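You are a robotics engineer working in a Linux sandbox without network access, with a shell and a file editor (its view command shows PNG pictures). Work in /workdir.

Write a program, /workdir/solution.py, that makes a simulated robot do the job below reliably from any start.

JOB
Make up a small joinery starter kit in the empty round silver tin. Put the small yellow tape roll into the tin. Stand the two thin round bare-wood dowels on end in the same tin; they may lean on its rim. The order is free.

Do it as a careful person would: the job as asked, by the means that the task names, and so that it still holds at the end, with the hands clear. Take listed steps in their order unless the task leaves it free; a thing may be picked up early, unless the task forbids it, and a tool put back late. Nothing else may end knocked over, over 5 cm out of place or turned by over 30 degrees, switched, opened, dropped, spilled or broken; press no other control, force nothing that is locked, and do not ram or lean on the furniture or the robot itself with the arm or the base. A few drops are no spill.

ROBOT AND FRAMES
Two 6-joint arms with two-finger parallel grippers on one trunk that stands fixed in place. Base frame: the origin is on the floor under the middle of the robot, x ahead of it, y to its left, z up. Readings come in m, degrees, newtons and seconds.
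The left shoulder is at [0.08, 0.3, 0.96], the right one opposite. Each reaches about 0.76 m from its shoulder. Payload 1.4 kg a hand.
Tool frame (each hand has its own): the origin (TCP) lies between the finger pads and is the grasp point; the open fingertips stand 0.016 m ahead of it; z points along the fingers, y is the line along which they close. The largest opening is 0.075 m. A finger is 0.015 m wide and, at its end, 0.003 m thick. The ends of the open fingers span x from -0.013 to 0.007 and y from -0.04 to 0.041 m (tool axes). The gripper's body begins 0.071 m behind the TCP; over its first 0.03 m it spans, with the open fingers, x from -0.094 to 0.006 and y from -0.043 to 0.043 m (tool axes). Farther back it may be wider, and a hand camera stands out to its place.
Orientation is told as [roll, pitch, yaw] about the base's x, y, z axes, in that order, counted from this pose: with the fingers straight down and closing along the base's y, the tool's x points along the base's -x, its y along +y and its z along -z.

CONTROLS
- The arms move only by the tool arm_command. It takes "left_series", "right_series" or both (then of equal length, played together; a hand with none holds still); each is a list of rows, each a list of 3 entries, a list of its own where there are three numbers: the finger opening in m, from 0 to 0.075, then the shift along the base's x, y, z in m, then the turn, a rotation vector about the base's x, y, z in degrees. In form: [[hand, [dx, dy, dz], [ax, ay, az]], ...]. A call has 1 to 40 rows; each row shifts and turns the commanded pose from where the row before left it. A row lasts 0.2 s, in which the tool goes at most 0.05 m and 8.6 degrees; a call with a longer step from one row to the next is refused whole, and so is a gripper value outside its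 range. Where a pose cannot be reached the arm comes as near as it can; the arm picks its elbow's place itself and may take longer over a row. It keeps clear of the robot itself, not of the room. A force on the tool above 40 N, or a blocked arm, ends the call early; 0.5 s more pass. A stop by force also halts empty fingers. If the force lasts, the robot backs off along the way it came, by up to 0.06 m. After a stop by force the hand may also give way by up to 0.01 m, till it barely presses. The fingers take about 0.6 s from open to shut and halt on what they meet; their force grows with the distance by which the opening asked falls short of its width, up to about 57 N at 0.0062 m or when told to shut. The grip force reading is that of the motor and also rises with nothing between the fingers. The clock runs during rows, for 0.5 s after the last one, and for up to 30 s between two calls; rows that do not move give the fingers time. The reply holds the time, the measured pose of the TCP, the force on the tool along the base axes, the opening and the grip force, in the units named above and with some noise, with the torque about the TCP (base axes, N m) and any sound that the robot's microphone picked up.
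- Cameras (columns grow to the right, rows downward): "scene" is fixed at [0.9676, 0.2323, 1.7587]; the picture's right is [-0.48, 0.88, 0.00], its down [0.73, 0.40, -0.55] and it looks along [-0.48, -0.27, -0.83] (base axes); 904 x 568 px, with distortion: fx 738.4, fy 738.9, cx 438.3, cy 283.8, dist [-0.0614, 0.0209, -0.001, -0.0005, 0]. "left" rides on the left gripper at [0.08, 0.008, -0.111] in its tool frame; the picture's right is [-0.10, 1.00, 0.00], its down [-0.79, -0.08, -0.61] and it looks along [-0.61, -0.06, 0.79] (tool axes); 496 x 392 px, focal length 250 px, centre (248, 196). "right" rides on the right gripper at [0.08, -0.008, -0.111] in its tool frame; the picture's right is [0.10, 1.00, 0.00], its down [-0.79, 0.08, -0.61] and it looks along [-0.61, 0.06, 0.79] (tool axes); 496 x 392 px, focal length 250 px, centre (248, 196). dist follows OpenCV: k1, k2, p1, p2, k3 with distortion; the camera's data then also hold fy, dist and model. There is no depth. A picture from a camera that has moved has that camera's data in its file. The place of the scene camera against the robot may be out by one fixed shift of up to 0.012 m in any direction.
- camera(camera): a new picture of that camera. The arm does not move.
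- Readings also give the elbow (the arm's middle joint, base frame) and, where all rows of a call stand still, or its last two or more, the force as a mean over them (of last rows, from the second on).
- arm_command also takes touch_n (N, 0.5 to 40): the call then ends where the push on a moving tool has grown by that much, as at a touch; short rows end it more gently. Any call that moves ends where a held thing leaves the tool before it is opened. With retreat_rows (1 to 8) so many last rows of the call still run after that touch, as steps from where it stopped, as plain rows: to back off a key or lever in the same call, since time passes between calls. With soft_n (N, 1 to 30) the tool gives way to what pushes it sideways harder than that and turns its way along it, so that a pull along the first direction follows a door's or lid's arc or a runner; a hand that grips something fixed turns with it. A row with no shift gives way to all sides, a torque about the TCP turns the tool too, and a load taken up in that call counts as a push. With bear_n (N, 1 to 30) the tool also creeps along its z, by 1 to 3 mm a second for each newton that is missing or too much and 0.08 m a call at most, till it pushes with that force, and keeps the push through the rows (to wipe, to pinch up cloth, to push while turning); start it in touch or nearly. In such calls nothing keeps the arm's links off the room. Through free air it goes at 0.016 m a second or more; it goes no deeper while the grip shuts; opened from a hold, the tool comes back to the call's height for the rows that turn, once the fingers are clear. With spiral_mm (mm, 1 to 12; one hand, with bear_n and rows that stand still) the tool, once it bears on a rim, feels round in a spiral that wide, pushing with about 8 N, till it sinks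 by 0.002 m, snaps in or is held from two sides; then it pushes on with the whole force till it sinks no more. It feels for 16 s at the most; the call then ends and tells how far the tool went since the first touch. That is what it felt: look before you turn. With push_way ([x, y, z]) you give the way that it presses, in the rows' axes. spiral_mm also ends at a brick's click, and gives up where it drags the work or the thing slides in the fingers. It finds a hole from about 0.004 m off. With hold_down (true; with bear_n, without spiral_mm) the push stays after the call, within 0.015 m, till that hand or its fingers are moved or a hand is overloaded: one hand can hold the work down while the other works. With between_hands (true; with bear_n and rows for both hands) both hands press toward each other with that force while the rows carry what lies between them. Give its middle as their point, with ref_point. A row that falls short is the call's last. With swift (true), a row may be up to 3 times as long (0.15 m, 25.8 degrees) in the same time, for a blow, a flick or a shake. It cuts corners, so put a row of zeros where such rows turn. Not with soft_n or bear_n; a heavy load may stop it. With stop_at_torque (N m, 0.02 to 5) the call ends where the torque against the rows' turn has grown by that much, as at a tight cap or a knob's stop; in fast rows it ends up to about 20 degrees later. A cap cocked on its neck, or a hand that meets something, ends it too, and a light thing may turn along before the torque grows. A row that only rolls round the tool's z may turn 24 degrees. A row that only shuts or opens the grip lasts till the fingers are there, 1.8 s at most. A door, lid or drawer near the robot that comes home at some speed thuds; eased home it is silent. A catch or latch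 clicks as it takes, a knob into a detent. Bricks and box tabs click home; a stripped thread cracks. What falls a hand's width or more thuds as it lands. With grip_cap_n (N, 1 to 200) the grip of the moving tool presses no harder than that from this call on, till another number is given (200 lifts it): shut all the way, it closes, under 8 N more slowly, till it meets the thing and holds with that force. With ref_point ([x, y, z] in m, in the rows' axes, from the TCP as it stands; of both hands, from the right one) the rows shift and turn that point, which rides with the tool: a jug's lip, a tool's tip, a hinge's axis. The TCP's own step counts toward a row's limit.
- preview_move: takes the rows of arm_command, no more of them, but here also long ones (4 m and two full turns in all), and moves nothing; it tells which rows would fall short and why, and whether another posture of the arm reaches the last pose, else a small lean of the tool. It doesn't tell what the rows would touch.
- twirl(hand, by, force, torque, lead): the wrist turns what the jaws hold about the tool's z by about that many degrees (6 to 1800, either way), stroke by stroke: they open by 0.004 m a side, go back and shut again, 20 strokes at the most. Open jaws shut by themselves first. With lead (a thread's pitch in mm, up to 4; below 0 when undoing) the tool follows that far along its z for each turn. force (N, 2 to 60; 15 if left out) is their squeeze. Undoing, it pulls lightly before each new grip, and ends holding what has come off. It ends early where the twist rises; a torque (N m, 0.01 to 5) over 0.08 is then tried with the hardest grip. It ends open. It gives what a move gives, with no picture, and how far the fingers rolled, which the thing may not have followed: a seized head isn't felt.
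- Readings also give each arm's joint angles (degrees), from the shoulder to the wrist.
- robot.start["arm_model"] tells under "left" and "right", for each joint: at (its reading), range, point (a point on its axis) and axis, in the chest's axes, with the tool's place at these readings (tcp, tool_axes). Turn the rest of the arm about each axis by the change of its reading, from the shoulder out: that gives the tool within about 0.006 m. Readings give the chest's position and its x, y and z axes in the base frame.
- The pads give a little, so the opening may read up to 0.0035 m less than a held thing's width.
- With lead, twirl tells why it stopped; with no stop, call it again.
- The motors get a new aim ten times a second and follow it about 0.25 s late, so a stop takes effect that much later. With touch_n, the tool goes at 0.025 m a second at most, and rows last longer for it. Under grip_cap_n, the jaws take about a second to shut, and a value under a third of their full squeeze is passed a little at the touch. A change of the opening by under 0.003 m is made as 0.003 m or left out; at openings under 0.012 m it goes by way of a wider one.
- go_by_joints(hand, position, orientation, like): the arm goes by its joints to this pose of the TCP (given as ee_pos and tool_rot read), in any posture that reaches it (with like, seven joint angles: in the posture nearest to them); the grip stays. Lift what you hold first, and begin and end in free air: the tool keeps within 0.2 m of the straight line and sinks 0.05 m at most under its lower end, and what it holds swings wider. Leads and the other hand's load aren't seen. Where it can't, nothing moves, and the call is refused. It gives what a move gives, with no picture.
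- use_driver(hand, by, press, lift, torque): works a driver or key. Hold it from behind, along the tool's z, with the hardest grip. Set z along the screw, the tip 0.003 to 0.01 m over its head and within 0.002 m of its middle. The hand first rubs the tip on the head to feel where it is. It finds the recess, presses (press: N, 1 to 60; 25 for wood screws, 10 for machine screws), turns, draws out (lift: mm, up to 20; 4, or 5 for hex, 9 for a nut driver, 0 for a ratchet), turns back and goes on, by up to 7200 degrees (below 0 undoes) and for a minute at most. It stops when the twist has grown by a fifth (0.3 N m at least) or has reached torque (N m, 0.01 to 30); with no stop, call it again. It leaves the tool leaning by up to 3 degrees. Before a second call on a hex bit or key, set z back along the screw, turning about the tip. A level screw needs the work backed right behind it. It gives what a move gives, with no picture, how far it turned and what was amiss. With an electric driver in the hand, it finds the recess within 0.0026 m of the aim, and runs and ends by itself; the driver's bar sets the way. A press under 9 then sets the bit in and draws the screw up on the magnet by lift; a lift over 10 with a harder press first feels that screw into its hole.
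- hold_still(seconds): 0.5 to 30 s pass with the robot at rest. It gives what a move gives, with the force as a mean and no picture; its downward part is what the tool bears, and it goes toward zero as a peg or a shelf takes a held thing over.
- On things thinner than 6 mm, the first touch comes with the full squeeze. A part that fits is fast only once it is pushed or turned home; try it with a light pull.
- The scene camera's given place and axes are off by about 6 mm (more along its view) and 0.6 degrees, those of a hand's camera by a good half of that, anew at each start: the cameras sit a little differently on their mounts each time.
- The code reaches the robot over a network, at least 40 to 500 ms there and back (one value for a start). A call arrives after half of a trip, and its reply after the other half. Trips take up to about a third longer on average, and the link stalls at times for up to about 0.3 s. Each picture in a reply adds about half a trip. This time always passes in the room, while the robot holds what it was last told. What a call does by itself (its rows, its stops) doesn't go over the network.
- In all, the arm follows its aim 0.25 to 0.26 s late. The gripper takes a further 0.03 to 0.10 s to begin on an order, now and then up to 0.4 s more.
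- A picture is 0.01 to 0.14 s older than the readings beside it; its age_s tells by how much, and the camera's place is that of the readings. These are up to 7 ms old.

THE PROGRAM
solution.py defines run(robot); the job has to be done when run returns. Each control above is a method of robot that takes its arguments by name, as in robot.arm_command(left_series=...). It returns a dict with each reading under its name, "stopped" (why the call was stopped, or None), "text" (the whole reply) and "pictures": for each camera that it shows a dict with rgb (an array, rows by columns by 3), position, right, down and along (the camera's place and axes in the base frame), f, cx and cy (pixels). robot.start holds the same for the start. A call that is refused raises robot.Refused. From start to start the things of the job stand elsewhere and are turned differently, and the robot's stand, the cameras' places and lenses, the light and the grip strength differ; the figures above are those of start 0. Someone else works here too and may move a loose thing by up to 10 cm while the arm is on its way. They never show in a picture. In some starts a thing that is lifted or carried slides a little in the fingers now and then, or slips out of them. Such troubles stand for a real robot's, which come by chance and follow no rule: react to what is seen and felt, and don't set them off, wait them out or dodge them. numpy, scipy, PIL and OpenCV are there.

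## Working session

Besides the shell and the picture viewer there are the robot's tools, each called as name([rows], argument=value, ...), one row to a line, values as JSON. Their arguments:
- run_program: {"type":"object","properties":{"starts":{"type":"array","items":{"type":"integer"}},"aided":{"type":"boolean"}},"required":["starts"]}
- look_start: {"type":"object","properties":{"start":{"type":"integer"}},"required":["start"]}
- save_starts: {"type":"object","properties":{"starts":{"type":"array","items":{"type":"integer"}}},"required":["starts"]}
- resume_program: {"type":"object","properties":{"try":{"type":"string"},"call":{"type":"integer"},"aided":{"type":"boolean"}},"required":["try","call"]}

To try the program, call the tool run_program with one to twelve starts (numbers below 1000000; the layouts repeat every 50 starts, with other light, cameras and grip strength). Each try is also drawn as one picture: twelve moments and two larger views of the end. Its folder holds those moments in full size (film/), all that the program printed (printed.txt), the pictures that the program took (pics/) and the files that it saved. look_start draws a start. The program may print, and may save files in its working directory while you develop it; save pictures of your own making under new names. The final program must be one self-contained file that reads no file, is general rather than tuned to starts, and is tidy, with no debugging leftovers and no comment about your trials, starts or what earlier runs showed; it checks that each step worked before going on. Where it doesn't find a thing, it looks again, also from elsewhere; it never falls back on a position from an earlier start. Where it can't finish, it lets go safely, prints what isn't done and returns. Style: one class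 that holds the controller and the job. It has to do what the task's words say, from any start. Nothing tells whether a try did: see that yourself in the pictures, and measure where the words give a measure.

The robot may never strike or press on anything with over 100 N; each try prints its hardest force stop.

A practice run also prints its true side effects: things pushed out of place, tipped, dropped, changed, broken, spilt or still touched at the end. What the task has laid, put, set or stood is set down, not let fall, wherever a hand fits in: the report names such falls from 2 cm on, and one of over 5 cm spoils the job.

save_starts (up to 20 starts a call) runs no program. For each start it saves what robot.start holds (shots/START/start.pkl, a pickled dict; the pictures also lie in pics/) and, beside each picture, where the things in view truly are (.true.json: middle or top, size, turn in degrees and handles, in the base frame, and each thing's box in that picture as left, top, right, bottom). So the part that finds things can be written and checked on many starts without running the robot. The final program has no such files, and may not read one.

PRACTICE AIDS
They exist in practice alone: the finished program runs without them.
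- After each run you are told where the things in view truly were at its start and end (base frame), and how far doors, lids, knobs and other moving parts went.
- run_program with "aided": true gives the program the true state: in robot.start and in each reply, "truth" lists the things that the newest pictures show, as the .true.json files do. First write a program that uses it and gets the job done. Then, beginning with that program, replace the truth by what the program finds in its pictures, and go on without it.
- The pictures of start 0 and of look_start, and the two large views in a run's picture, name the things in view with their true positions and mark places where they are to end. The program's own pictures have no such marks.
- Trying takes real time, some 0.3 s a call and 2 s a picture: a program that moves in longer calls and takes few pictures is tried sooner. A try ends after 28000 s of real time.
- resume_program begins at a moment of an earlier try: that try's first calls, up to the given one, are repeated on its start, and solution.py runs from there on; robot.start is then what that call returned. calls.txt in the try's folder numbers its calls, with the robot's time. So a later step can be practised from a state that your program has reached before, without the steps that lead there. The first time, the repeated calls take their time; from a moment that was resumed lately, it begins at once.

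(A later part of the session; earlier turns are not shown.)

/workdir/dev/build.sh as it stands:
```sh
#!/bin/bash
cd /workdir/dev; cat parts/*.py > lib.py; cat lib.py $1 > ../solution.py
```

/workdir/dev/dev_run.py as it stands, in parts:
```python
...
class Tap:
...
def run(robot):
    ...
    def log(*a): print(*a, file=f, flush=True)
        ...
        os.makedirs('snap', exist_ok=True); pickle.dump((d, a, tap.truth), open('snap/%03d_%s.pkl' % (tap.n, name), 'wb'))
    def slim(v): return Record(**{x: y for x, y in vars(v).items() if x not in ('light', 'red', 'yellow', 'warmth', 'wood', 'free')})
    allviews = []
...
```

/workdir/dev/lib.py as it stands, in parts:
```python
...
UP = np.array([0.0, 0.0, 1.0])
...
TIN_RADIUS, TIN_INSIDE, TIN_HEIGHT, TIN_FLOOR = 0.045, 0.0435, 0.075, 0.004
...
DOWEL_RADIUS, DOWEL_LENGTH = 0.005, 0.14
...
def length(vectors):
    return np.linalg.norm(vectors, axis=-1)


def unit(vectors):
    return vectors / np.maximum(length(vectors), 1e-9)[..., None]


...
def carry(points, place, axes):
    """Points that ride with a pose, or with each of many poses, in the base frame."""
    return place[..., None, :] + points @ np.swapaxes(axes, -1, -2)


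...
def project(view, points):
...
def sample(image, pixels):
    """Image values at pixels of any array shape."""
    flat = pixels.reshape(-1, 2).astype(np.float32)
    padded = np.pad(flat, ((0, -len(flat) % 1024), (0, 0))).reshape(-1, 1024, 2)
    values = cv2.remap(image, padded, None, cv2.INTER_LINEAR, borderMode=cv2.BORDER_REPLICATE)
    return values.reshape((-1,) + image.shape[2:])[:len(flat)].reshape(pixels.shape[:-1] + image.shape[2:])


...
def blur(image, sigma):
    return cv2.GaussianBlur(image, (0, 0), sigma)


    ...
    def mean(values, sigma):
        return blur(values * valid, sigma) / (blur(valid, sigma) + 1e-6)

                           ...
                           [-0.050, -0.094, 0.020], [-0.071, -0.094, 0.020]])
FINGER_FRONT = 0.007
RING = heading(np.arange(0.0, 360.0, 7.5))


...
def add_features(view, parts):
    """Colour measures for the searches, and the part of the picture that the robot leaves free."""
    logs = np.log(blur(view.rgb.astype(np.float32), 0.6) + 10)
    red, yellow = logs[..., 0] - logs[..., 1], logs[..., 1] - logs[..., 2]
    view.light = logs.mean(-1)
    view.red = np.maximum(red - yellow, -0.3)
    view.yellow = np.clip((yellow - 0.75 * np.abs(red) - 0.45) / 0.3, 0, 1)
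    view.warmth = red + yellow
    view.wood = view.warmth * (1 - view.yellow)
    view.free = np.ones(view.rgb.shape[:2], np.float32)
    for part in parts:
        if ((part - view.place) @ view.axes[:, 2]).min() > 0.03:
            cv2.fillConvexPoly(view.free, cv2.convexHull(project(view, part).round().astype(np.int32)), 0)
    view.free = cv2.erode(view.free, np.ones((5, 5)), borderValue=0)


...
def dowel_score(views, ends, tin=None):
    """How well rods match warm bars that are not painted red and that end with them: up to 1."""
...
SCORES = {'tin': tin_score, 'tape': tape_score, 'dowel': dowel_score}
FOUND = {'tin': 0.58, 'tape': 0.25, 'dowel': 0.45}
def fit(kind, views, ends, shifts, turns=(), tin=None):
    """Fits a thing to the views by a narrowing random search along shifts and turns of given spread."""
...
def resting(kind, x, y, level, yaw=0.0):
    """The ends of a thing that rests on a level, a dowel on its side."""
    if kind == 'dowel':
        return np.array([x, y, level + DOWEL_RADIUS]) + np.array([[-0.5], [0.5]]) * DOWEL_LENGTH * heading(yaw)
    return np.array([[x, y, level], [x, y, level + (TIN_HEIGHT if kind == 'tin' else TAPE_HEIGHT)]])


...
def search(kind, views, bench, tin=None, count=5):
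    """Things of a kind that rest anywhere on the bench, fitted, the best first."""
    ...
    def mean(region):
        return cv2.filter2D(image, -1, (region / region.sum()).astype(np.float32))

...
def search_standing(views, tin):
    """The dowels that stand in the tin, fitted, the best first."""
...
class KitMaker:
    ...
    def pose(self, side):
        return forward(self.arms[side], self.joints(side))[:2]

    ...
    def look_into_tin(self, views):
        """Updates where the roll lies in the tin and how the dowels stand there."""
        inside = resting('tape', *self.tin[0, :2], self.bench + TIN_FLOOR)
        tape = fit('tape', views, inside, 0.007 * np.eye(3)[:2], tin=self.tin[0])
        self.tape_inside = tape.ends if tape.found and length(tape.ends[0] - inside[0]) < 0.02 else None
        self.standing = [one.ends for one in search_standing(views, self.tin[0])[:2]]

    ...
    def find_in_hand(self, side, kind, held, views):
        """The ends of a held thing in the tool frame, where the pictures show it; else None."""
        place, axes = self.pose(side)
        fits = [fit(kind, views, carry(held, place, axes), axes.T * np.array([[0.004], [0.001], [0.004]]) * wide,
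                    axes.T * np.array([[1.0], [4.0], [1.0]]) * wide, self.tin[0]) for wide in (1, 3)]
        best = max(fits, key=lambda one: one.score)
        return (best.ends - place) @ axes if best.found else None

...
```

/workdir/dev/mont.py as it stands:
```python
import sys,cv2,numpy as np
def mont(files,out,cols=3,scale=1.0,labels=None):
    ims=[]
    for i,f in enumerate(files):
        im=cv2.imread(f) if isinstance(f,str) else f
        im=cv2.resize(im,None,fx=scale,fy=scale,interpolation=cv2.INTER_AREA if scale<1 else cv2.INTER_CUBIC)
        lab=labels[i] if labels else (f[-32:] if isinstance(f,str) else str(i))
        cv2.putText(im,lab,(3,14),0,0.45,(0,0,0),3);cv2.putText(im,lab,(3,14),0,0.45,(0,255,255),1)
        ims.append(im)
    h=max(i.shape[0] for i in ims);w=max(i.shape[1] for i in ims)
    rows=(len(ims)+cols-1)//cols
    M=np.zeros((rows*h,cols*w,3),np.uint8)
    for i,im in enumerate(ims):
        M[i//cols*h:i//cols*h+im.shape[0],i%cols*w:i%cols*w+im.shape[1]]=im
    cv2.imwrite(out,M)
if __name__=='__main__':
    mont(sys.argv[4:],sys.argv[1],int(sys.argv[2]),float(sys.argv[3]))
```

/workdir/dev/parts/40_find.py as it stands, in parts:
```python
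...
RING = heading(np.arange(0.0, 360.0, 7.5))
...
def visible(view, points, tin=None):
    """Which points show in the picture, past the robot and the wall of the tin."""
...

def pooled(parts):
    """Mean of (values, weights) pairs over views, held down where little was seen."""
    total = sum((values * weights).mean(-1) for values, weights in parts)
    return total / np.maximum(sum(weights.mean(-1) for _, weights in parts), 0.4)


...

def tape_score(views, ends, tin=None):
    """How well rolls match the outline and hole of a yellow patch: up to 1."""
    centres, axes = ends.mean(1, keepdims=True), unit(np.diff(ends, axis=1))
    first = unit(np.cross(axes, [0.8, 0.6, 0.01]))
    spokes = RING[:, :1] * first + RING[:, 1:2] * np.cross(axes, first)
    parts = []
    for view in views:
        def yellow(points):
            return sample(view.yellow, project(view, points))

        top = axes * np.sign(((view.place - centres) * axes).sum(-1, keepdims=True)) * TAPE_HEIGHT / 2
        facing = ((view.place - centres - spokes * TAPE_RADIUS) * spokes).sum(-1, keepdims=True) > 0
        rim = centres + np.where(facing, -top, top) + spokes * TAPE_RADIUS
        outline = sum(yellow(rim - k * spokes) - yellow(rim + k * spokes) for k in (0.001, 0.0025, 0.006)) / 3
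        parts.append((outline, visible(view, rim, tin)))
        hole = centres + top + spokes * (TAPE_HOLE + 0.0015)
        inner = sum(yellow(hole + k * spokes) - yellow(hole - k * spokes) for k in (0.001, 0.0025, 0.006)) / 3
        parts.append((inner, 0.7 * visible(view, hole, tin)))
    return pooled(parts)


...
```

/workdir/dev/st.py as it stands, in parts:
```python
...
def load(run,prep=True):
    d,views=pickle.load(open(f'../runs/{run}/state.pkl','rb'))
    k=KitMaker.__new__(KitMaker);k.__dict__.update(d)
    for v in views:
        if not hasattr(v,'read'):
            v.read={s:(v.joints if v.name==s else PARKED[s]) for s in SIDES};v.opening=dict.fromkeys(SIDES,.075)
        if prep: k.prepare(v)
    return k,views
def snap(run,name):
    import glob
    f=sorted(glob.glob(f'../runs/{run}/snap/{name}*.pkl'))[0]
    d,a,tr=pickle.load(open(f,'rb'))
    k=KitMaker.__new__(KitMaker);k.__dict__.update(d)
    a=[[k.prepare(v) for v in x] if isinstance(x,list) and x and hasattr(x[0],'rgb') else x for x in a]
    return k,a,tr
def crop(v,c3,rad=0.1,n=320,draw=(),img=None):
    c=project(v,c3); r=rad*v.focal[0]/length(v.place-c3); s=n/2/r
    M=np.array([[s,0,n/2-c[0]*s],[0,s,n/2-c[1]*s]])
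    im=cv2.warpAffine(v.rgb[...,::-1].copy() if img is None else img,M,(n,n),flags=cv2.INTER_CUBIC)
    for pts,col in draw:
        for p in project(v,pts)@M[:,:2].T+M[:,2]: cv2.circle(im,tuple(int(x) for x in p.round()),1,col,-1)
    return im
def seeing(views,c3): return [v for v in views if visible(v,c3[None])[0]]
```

View /workdir/dev/m.png

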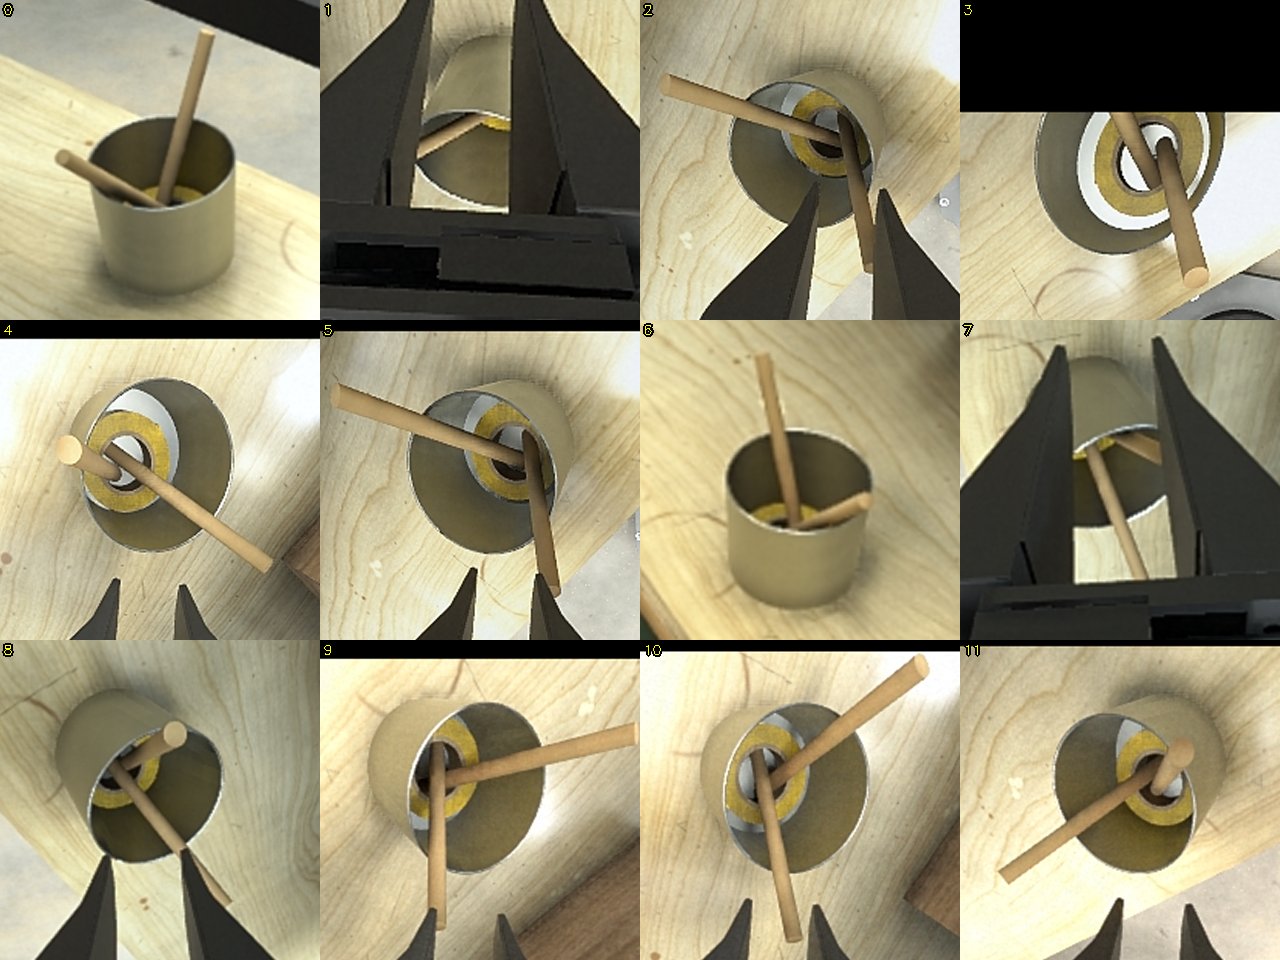

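```bash
cd /workdir/dev; cat > t12.py <<'E'
from st import *
import glob
ims=[]
for run,idx in (('010_start7',(0,-1)),('010_start1',(0,-2))):
    f=sorted(glob.glob(f'../runs/{run}/snap/*look_into_tin.pkl'))[-3]
    k,a,tr=snap(run,f.split('/')[-1][:-4])
    vs=seeing(a[0],k.tin[1])
    for v in [vs[i] for i in idx]:
        logs = np.log(blur(v.rgb.astype(np.float32), 0.6) + 10)
        red, yellow = logs[..., 0] - logs[..., 1], logs[..., 1] - logs[..., 2]
        for F,sc in ((v.wood,250),(red,600),(red-0.2*yellow,700),(v.yellow,180)):
            ims.append(crop(v,k.tin[1],n=260,img=np.dstack([np.clip(F*sc+60,0,255).astype(np.uint8)]*3)))
mont(ims,'m.png',4)
E
OMP_NUM_THREADS=1 python t12.py
```

```text
(no output)
```

View /workdir/dev/m.png

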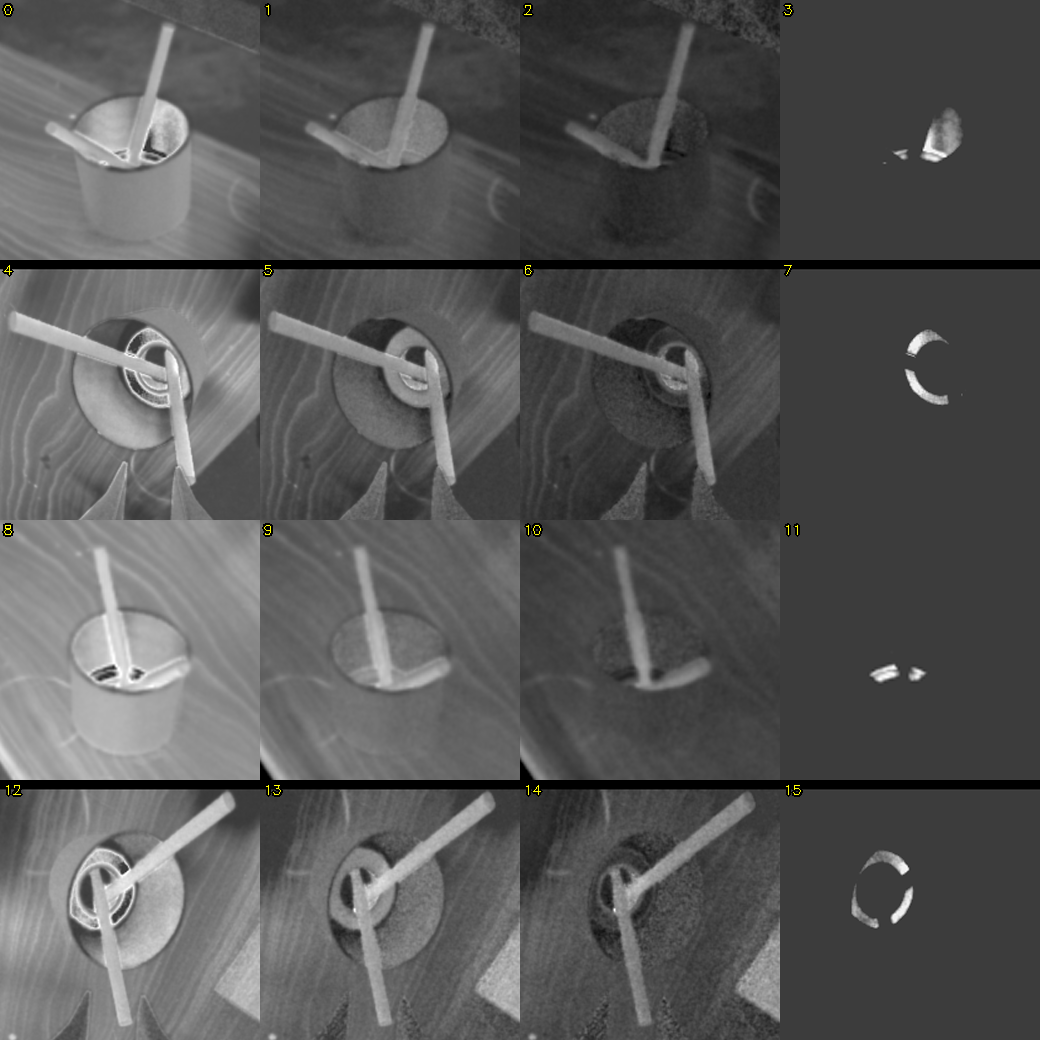

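```bash
cd /workdir/dev; python - <<'E'
def sub(p,pairs):
    s=open(p).read()
    for a,b in pairs:
        assert s.count(a)==1,(p,a,s.count(a))
        s=s.replace(a,b)
    open(p,'w').write(s)
sub('parts/40_find.py',[
("    view.yellow = np.clip((yellow - 0.75 * np.abs(red) - 0.45) / 0.3, 0, 1)\n","    view.yellow = np.clip((yellow - 1.2 * np.abs(red) - 0.1) / 0.5, 0, 1.3)\n"),
("    view.wood = view.warmth * (1 - view.yellow)\n","    view.wood = 2.5 * red - WK * yellow\n"),
("FINGER_FRONT = 0.007\n","FINGER_FRONT = 0.007\nWK = 0.5\n"),
])
E
./build.sh dev_run.py; cat > t13.py <<'E'
from st import *
import lib,glob
lib.FOUND.update(tape=0.05,dowel=0.15)
f2=lambda L:[(o.ends.mean(0)[:2].round(3).tolist(),round(float(o.score),2)) for o in L]
sc=lambda L:[round(float(o.score),2) for o in L]
for wk in (0.5,0.0,-0.5):
    lib.WK=wk;print('WK',wk)
    for s in (0,1,3,6,16):
        k,views=load('005_start%d'%s);views=views[:1]+views[1::4]
        tin=search('tin',views,k.bench)[0].ends[0]
        print(s,'dowel',sc(search('dowel',views,k.bench,tin)),'tape',sc(search('tape',views,k.bench,tin)) if wk==.5 else '')
    for run in ('010_start7','010_start1'):
        for f in sorted(glob.glob(f'../runs/{run}/snap/*look_into_tin.pkl'))[:-2]:
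            k,a,tr=snap(run,f.split('/')[-1][:-4]);views=a[0]
            inside = resting('tape', *k.tin[0, :2], k.bench + TIN_FLOOR)
            print(run,f[-21:-18],'standing',sc(search_standing(views,k.tin[0])),'lying',sc(search('dowel',views,k.bench,k.tin[0])),'tape',sc([fit('tape', views, inside, 0.007 * np.eye(3)[:2], tin=k.tin[0])]) if wk==.5 else '')
E
OMP_NUM_THREADS=1 python t13.py
```

```text
WK 0.5
0 dowel [0.7, 0.56, 0.32, 0.22, 0.15] tape [0.48, 0.08, 0.07]
1 dowel [0.76, 0.4, 0.24, 0.2, 0.19] tape [0.68, 0.09, 0.06]
3 dowel [0.72, 0.63, 0.36, 0.3] tape [0.68, 0.08]
6 dowel [0.75, 0.74, 0.36, 0.24] tape [0.66, 0.1]
16 dowel [0.75, 0.72, 0.57, 0.37, 0.26] tape [0.57, 0.12]
010_start7 160 standing [0.21, 0.17] lying [0.74, 0.68, 0.61, 0.32, 0.27] tape [0.56]
010_start7 197 standing [] lying [0.65, 0.37, 0.24] tape [0.54]
010_start7 255 standing [0.62, 0.24, 0.22] lying [0.72, 0.47, 0.28] tape [0.52]
010_start7 315 standing [0.53, 0.52, 0.19, 0.17] lying [0.32, 0.19] tape [0.34]
010_start1 133 standing [0.17] lying [0.74, 0.52, 0.35, 0.31, 0.27] tape [0.6]
010_start1 191 standing [0.66, 0.3, 0.22, 0.18] lying [0.72, 0.28, 0.23, 0.16, 0.15] tape [0.49]
010_start1 251 standing [0.69, 0.41, 0.28, 0.25] lying [0.31, 0.3, 0.29, 0.18, 0.15] tape [0.34]
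WK 0.0
0 dowel [0.81, 0.68, 0.37, 0.33, 0.25] tape 
1 dowel [0.86, 0.43, 0.4, 0.26, 0.22] tape 
3 dowel [0.83, 0.74, 0.42, 0.31, 0.17] tape 
6 dowel [0.86, 0.84, 0.38, 0.25, 0.16] tape 
16 dowel [0.84, 0.84, 0.56, 0.45, 0.31] tape 
010_start7 160 standing [0.38, 0.27, 0.26, 0.22] lying [0.85, 0.8, 0.63, 0.27, 0.23] tape 
010_start7 197 standing [0.23, 0.19] lying [0.77, 0.55, 0.25] tape 
010_start7 255 standing [0.61, 0.26, 0.25, 0.25] lying [0.83, 0.53, 0.29, 0.17] tape 
010_start7 315 standing [0.53, 0.51, 0.22, 0.19] lying [0.32, 0.23, 0.2] tape 
010_start1 133 standing [0.42, 0.31] lying [0.85, 0.64, 0.38, 0.33, 0.31] tape 
010_start1 191 standing [0.62, 0.34, 0.27, 0.25] lying [0.83, 0.32, 0.27, 0.24] tape 
010_start1 251 standing [0.69, 0.37, 0.34, 0.3] lying [0.35, 0.34, 0.31, 0.24, 0.16] tape 
WK -0.5
0 dowel [0.87, 0.76, 0.46, 0.34, 0.21] tape 
1 dowel [0.92, 0.46, 0.41, 0.3, 0.25] tape 
3 dowel [0.9, 0.81, 0.47, 0.31, 0.19] tape 
6 dowel [0.92, 0.9, 0.4, 0.33, 0.26] tape 
16 dowel [0.9, 0.9, 0.55, 0.51, 0.44] tape 
010_start7 160 standing [0.38, 0.38, 0.34] lying [0.91, 0.87, 0.64, 0.3, 0.26] tape 
010_start7 197 standing [0.33, 0.29, 0.25, 0.24] lying [0.84, 0.66, 0.25] tape 
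010_start7 255 standing [0.55, 0.42, 0.37, 0.31] lying [0.89, 0.64, 0.35, 0.3] tape 
010_start7 315 standing [0.47, 0.45, 0.3, 0.29] lying [0.32, 0.27, 0.22] tape 
010_start1 133 standing [0.56, 0.46] lying [0.91, 0.72, 0.38, 0.34, 0.32] tape 
010_start1 191 standing [0.54, 0.46, 0.42, 0.26] lying [0.9, 0.49, 0.34, 0.29, 0.26] tape 
010_start1 251 standing [0.64, 0.44, 0.35, 0.27] lying [0.37, 0.35, 0.32, 0.22, 0.16] tape 
```

```bash
cd /workdir/dev; cat > t14.py <<'E'
from st import *
import lib,glob
lib.FOUND.update(tape=0.05,dowel=0.15)
ims=[]
def show(views,o,tin,n=6):
    vs=seeing(views,o.ends.mean(0))[:n]
    print(o.ends.round(3).tolist(),round(o.score,2),[(v.name[0],round(float(dowel_score([v],o.ends[None],tin)[0]),2)) for v in vs])
    out=[crop(v,o.ends.mean(0),n=210,draw=[(np.linspace(*o.ends,8),(255,0,0))]) for v in vs]
    ims.extend(out+[out[0]*0]*(n-len(out)))
k,a,tr=snap('010_start1','133_look');L=search('dowel',a[0],k.bench,k.tin[0]);show(a[0],L[1],k.tin[0])
k,a,tr=snap('010_start7','197_look');L=search('dowel',a[0],k.bench,k.tin[0]);show(a[0],L[1],k.tin[0])
k,a,tr=snap('010_start7','160_look');L=search('dowel',a[0],k.bench,k.tin[0]);show(a[0],L[2],k.tin[0])
k,a,tr=snap('010_start1','251_look');L=search_standing(a[0],k.tin[0]);show(a[0],L[1],k.tin[0])
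k,a,tr=snap('010_start7','315_look');L=search_standing(a[0],k.tin[0]);show(a[0][::-1],L[1],k.tin[0])
mont(ims,'m.png',6)
E
OMP_NUM_THREADS=1 python t14.py
```

```text
[[0.387, 0.109, 0.887], [0.429, 0.243, 0.887]] 0.52 [('s', 0.22), ('l', 0.56), ('l', 0.7), ('r', 0.63)]
[[0.374, 0.1, 0.888], [0.5, 0.161, 0.888]] 0.37 [('s', 0.18), ('l', 0.51), ('l', 0.56), ('r', 0.41), ('r', 0.42)]
[[0.862, 0.171, 0.888], [0.912, 0.302, 0.888]] 0.61 [('l', 0.85)]
[[0.466, 0.008, 0.89], [0.478, -0.079, 1.0]] 0.41 [('s', 0.55), ('l', 0.32), ('l', 0.42), ('r', 0.32), ('r', 0.64), ('r', 0.07)]
[[0.456, -0.119, 0.893], [0.543, -0.128, 1.002]] 0.52 [('r', 0.63), ('r', 0.37), ('r', 0.59), ('r', 0.38), ('l', 0.45), ('l', 0.47)]
```

View /workdir/dev/m.png

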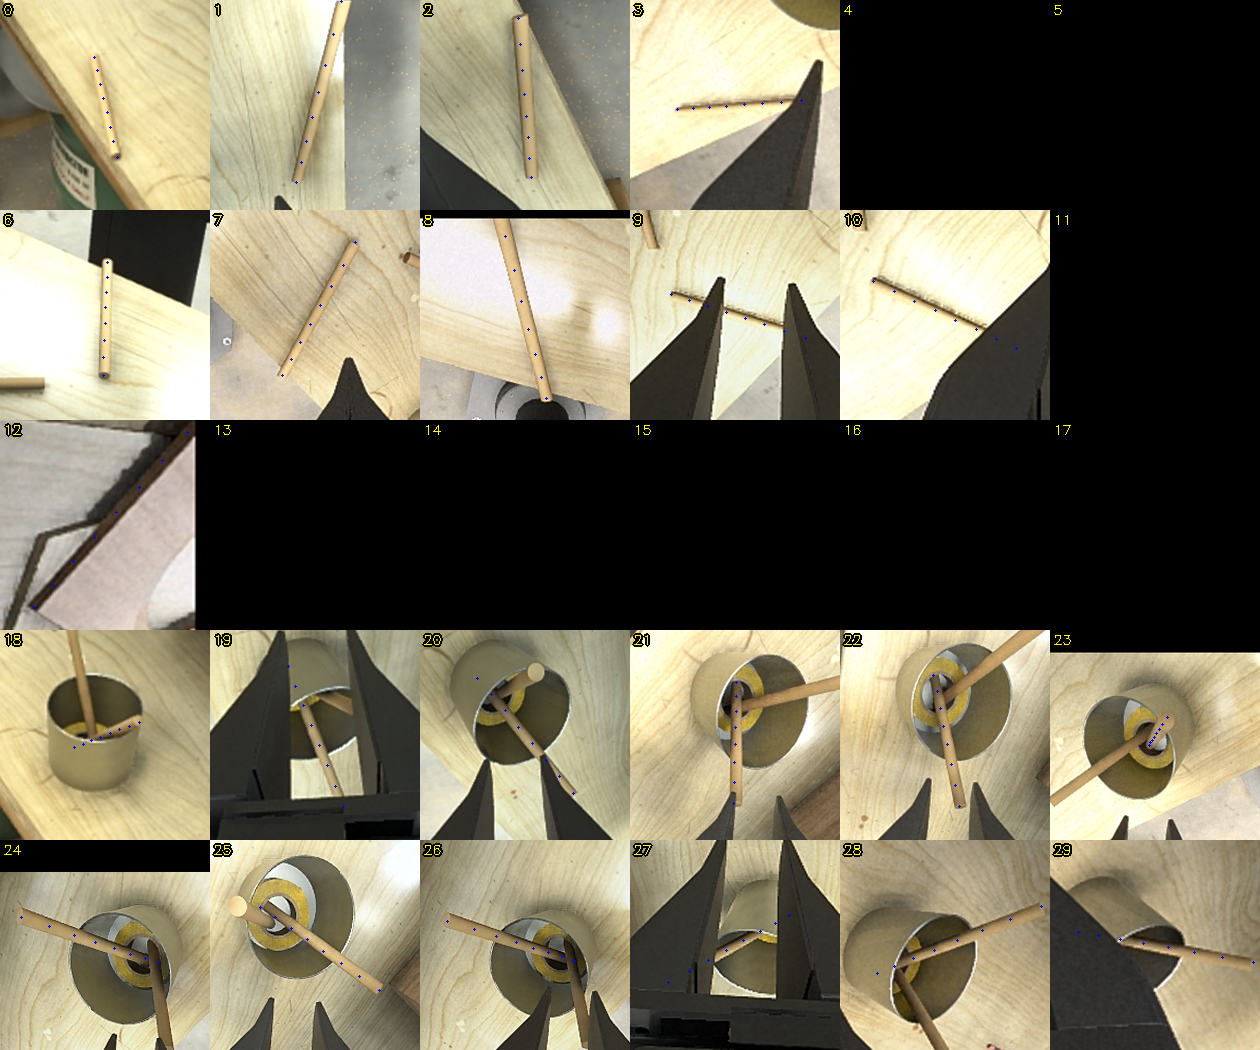

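```bash
cd /workdir/dev; python - <<'E'
p='parts/40_find.py';s=open(p).read()
s=s.replace("WK = 0.5\n","")
s=s.replace("    view.wood = 2.5 * red - WK * yellow\n","    view.wood = view.warmth * (1 - np.clip((yellow - 0.75 * np.abs(red) - 0.45) / 0.3, 0, 1))\n    view.orange = 3 * red - 0.6 * yellow\n    view.bright = np.percentile(view.light, 80)\n")
a=s.index("def pooled(parts)");b=s.index("def tape_score")
s=s[:a]+'''def pooled(parts, views):
    """Mean of (values, weights) pairs, held down where little was seen."""
    total = sum((values * weights).mean(-1) for values, weights in parts)
    return total / np.maximum(sum(weights.mean(-1) for _, weights in parts), 0.3 + 0.15 * len(views))


def dowel_score(views, ends, tin):
    """How well rods match bars of bare wood that end with them: up to 1.

    Wood is warmer than the bench, and neither dark nor red. Before the tin, which mirrors the roll, it is more orange.
    """
    start, axis = ends[:, None, 0], unit(ends[:, None, 1] - ends[:, None, 0])
    line = start + axis * np.linspace(0.004, DOWEL_LENGTH - 0.004, 18)[:, None]
    outward = axis * np.array([-1.0, 1.0])[:, None]
    sides, tips = [], []
    for view in views:
        outline = cv2.convexHull(project(view, tin + np.vstack([RING * 0.048, RING * 0.048 + TIN_HEIGHT * UP])).astype(np.int32))
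        backed = cv2.fillConvexPoly(np.zeros_like(view.light), outline, 1)
        mixed = np.where(backed > 0, view.orange, view.wood)

        def wood(points, image=mixed):
            return sample(image, project(view, points))

        sight = unit(ends.mean(1, keepdims=True) - view.place)
        across = unit(np.cross(axis, sight)) * DOWEL_RADIUS
        steps = np.array([wood(line + 0.6 * k * across) - wood(line + 1.45 * k * across) for k in (-1, 1)])
        steps = np.tanh(steps / 0.15)
        redder = wood(line, view.red) - np.maximum(*[wood(line + k * across, view.red) for k in (-2, 2)])
        wrong = np.clip(np.maximum((redder - 0.07) / 0.1, (view.bright - wood(line, view.light) - 1.0) / 0.3), 0, 1)
        sides.append((0.6 * steps.min(0) + 0.4 * steps.mean(0) - wrong * (1 - wood(line, backed)), visible(view, line, tin)))
        slant = (axis * sight).sum(-1, keepdims=True)
        edge = ends + outward * DOWEL_RADIUS * np.minimum(abs(slant) / np.sqrt(1.001 - slant ** 2), 2)
        step = sum(wood(edge - k * outward) - wood(edge + k * outward) for k in (0.0015, 0.003, 0.007)) / 3
        tips.append((np.tanh(step / 0.2), visible(view, edge + 0.004 * outward, tin)))
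    return 0.7 * pooled(sides, views) + 0.3 * pooled(tips, views)


'''+s[b:]
s=s.replace("return pooled(parts)","return pooled(parts, views)")
open(p,'w').write(s)
E
sed -i "s/'warmth', 'wood', 'free')/'warmth', 'wood', 'free', 'orange')/" dev_run.py
./build.sh dev_run.py; sed -i 's/for wk in (0.5,0.0,-0.5)/for wk in (0.5,)/' t13.py; time OMP_NUM_THREADS=1 python t13.py
```

```text
WK 0.5
0 dowel [0.83, 0.67, 0.26, 0.25, 0.16] tape [0.48, 0.08, 0.07]
1 dowel [0.83, 0.26, 0.22] tape [0.68, 0.09, 0.06]
3 dowel [0.81, 0.68, 0.37] tape [0.68, 0.08]
6 dowel [0.84, 0.79] tape [0.66, 0.1]
16 dowel [0.83, 0.78, 0.17] tape [0.57, 0.12]
010_start7 160 standing [0.27, 0.21, 0.19] lying [0.84, 0.75, 0.25, 0.15] tape [0.56]
010_start7 197 standing [0.18] lying [0.7, 0.66, 0.15] tape [0.54]
010_start7 255 standing [0.74, 0.29, 0.29, 0.19] lying [0.8, 0.27, 0.24, 0.17] tape [0.52]
010_start7 315 standing [0.63, 0.62, 0.21, 0.21] lying [0.23, 0.21] tape [0.34]
010_start1 133 standing [0.17] lying [0.83, 0.63, 0.24] tape [0.6]
010_start1 191 standing [0.73, 0.34, 0.22] lying [0.8, 0.19] tape [0.49]
010_start1 251 standing [0.77, 0.57, 0.49] lying [0.29] tape [0.34]
real	1m0.227s
user	0m59.983s
sys	0m0.379s
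```

```bash
cd /workdir/dev; cat > t15.py <<'E'
from st import *
import glob,sys
for run in sys.argv[1:]:
    for f in sorted(glob.glob(f'../runs/{run}/snap/*find_in_hand.pkl')):
        k,a,tr=snap(run,f.split('/')[-1][:-4]);side,kind,held,views=a
        T=[t for t in tr if 'tin' in t['name'].split()]
        seen=k.find_in_hand(*a)
        if seen is None: print(run,f[-20:-17],'none');continue
        e=carry(seen,*k.pose(side));e0=carry(held,*k.pose(side))
        off=k.tin.mean(0)-T[0]['centre'] if T else 0
        c=min([t for t in tr if kind in t['name']],key=lambda t:length(e.mean(0)-t['centre']))
        print(run,f[-20:-17],kind,'err',((e.mean(0)-off-c['centre'])*1e3).round(1),'prior err',((e0.mean(0)-off-c['centre'])*1e3).round(1),'foot',c['foot_top_z'][0],'score %.2f'%SCORES[kind](views,e[None],k.tin[0])[0],[round(float(SCORES[kind]([v],e[None],k.tin[0])[0]),2) for v in views])
E
OMP_NUM_THREADS=1 python t15.py 010_start7 010_start1; sed -n '/> set_in #218/,/< set_in/p' ../runs/010_start7/trace.txt | cut -c1-220
```

```text
010_start7 126 tape err [-1.1  1.4  1.3] prior err [0.4 1.1 1.7] foot 0.973 score 0.81 [0.79, 0.8, 0.65, 0.96]
010_start7 218 dowel err [-2.5 -4.1  0.3] prior err [ 0.4 -5.2  2.9] foot 0.975 score 0.72 [0.4, 0.91, 0.77, 0.8]
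010_start7 225 dowel err [-3.6 -0.4 -3.8] prior err [-2.1 -4.9  0.1] foot 0.883 score 0.72 [0.62, 0.03, 0.84]
010_start7 276 dowel err [ 0.2 -0.8 -2.6] prior err [-2.2 -3.4  3.5] foot 0.971 score 0.83 [0.8, 0.92, 0.77, 0.0]
010_start7 284 dowel err [ 2.3 -3.8 -9.6] prior err [0.3 0.4 1.6] foot 0.884 score 0.84 [0.53, 0.68, 0.85]
010_start1 097 tape err [-0.8 -0.5  0. ] prior err [-0.9  1.6  0. ] foot 0.978 score 0.75 [0.75, 0.62, 0.67, 0.88]
010_start1 153 dowel err [ 0.9  0.6 -2.9] prior err [ 0.2 -3.9  2.2] foot 0.977 score 0.92 [0.9, 0.94, 0.62, 0.68]
010_start1 160 dowel err [ -3.2  10.4 -10.5] prior err [ 0.9  0.7 -3.2] foot 0.885 score 0.69 [0.0, 0.02, 0.89]
010_start1 214 dowel err [-3.  -4.8 -0. ] prior err [-2.  -3.6  1.5] foot 0.972 score 0.96 [0.96, 0.96, 0.49, 0.95]
010_start1 221 dowel err [-2.1 -3.9 -1.9] prior err [-2.6 -5.  -0.1] foot 0.883 score 0.83 [0.0, 0.76, 0.64]
> set_in #218 left dowel [[0.115,0.002,-0.022],[-0.02,-0.001,0.017]] R(cost=0.5018)
> lower #218 left R(cost=0.5018) [0.095,0.06,0.03]
  #219 t606 l 2 [0.5282, -0.1211, 1.0727] F [-4.5, 4.7, -2.3] op 0.0087 51.0  
  settled [-1.0, 0.5, -2.0] [0.5 0.2 0.2]
  #220 t608 l 5 [0.5296, -0.1217, 1.0402] F [0.7, -1.0, 3.8] op 0.0087 51.3  
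  settled [0.8, -0.1, 0.6] [-0.5 -0.2 -0.1]
  #221 t609 l 5 [0.5269, -0.121, 1.0101] F [0.9, -0.6, 1.3] op 0.0087 51.4  
  settled [-1.4, 0.4, 0.4] [ 0.4  0.1 -0. ]
  #222 t611 l 8 [0.5271, -0.1226, 0.981] F [0.5, 0.5, 2.4] op 0.0087 51.4  
< lower #222 True cpu 0.0
  #223 pic scene tape[0.473,-0.117,0.893] t0 tin[0.477,-0.112,0.918] t0 dowel[0.503,-0.124,0.948] t103 dowel[0.576,0.069,0.885] t0
  #224 pic left tape[0.473,-0.117,0.893] t0 tin[0.477,-0.112,0.918] t0 dowel[0.503,-0.124,0.948] t103 dowel[0.576,0.069,0.885] t0
  #225 pic right tape[0.473,-0.117,0.893] t0 tin[0.477,-0.112,0.918] t0 dowel[0.503,-0.124,0.948] t103 dowel[0.576,0.069,0.885] t0
> find_in_hand #225 left dowel [[0.115,0.002,-0.022],[-0.02,-0.001,0.017]]
< find_in_hand #225 [[0.127,-0.001,-0.025],[-0.01,-0.002,0.003]] cpu 0.3
  #226 t614 l 3 [0.5261, -0.1223, 0.9755] F [-2.0, 3.6, 0.6] op 0.0246 0.1  
  #227 t616 l 5 [0.529, -0.1208, 1.0072] F [-4.1, 4.6, -2.8] op 0.0246 0.1  
  #228 t617 l 5 [0.5293, -0.1235, 1.0397] F [-0.6, -0.1, -3.3] op 0.0246 0.1  
  #229 t619 l 5 [0.5307, -0.1203, 1.0726] F [-1.7, 2.5, -3.1] op 0.0246 0.2  
< set_in #229 None cpu 0.4
```

```bash
cd /workdir/dev; cat > t16.py <<'E'
from st import *
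import sys
ims=[]
for run,n in [x.split(':') for x in sys.argv[1:]]:
    k,a,tr=snap(run,n+'_find_in_hand');side,kind,held,views=a
    seen=k.find_in_hand(*a);e0=carry(held,*k.pose(side));e=e0 if seen is None else carry(seen,*k.pose(side))
    rim=k.tin[1]+RING*.0445
    out=[crop(v,e0.mean(0),rad=.11,n=330,draw=[(np.linspace(*e,8),(255,0,0)),(np.linspace(*e0,8),(0,0,255)),(rim[::2],(0,255,0))]) for v in views]
    ims+=out+[out[0]*0]*(4-len(out))
mont(ims,'m.png',4)
E
OMP_NUM_THREADS=1 python t16.py 010_start7:218 010_start7:225 010_start1:160 010_start1:214
```

```text
(no output)
```

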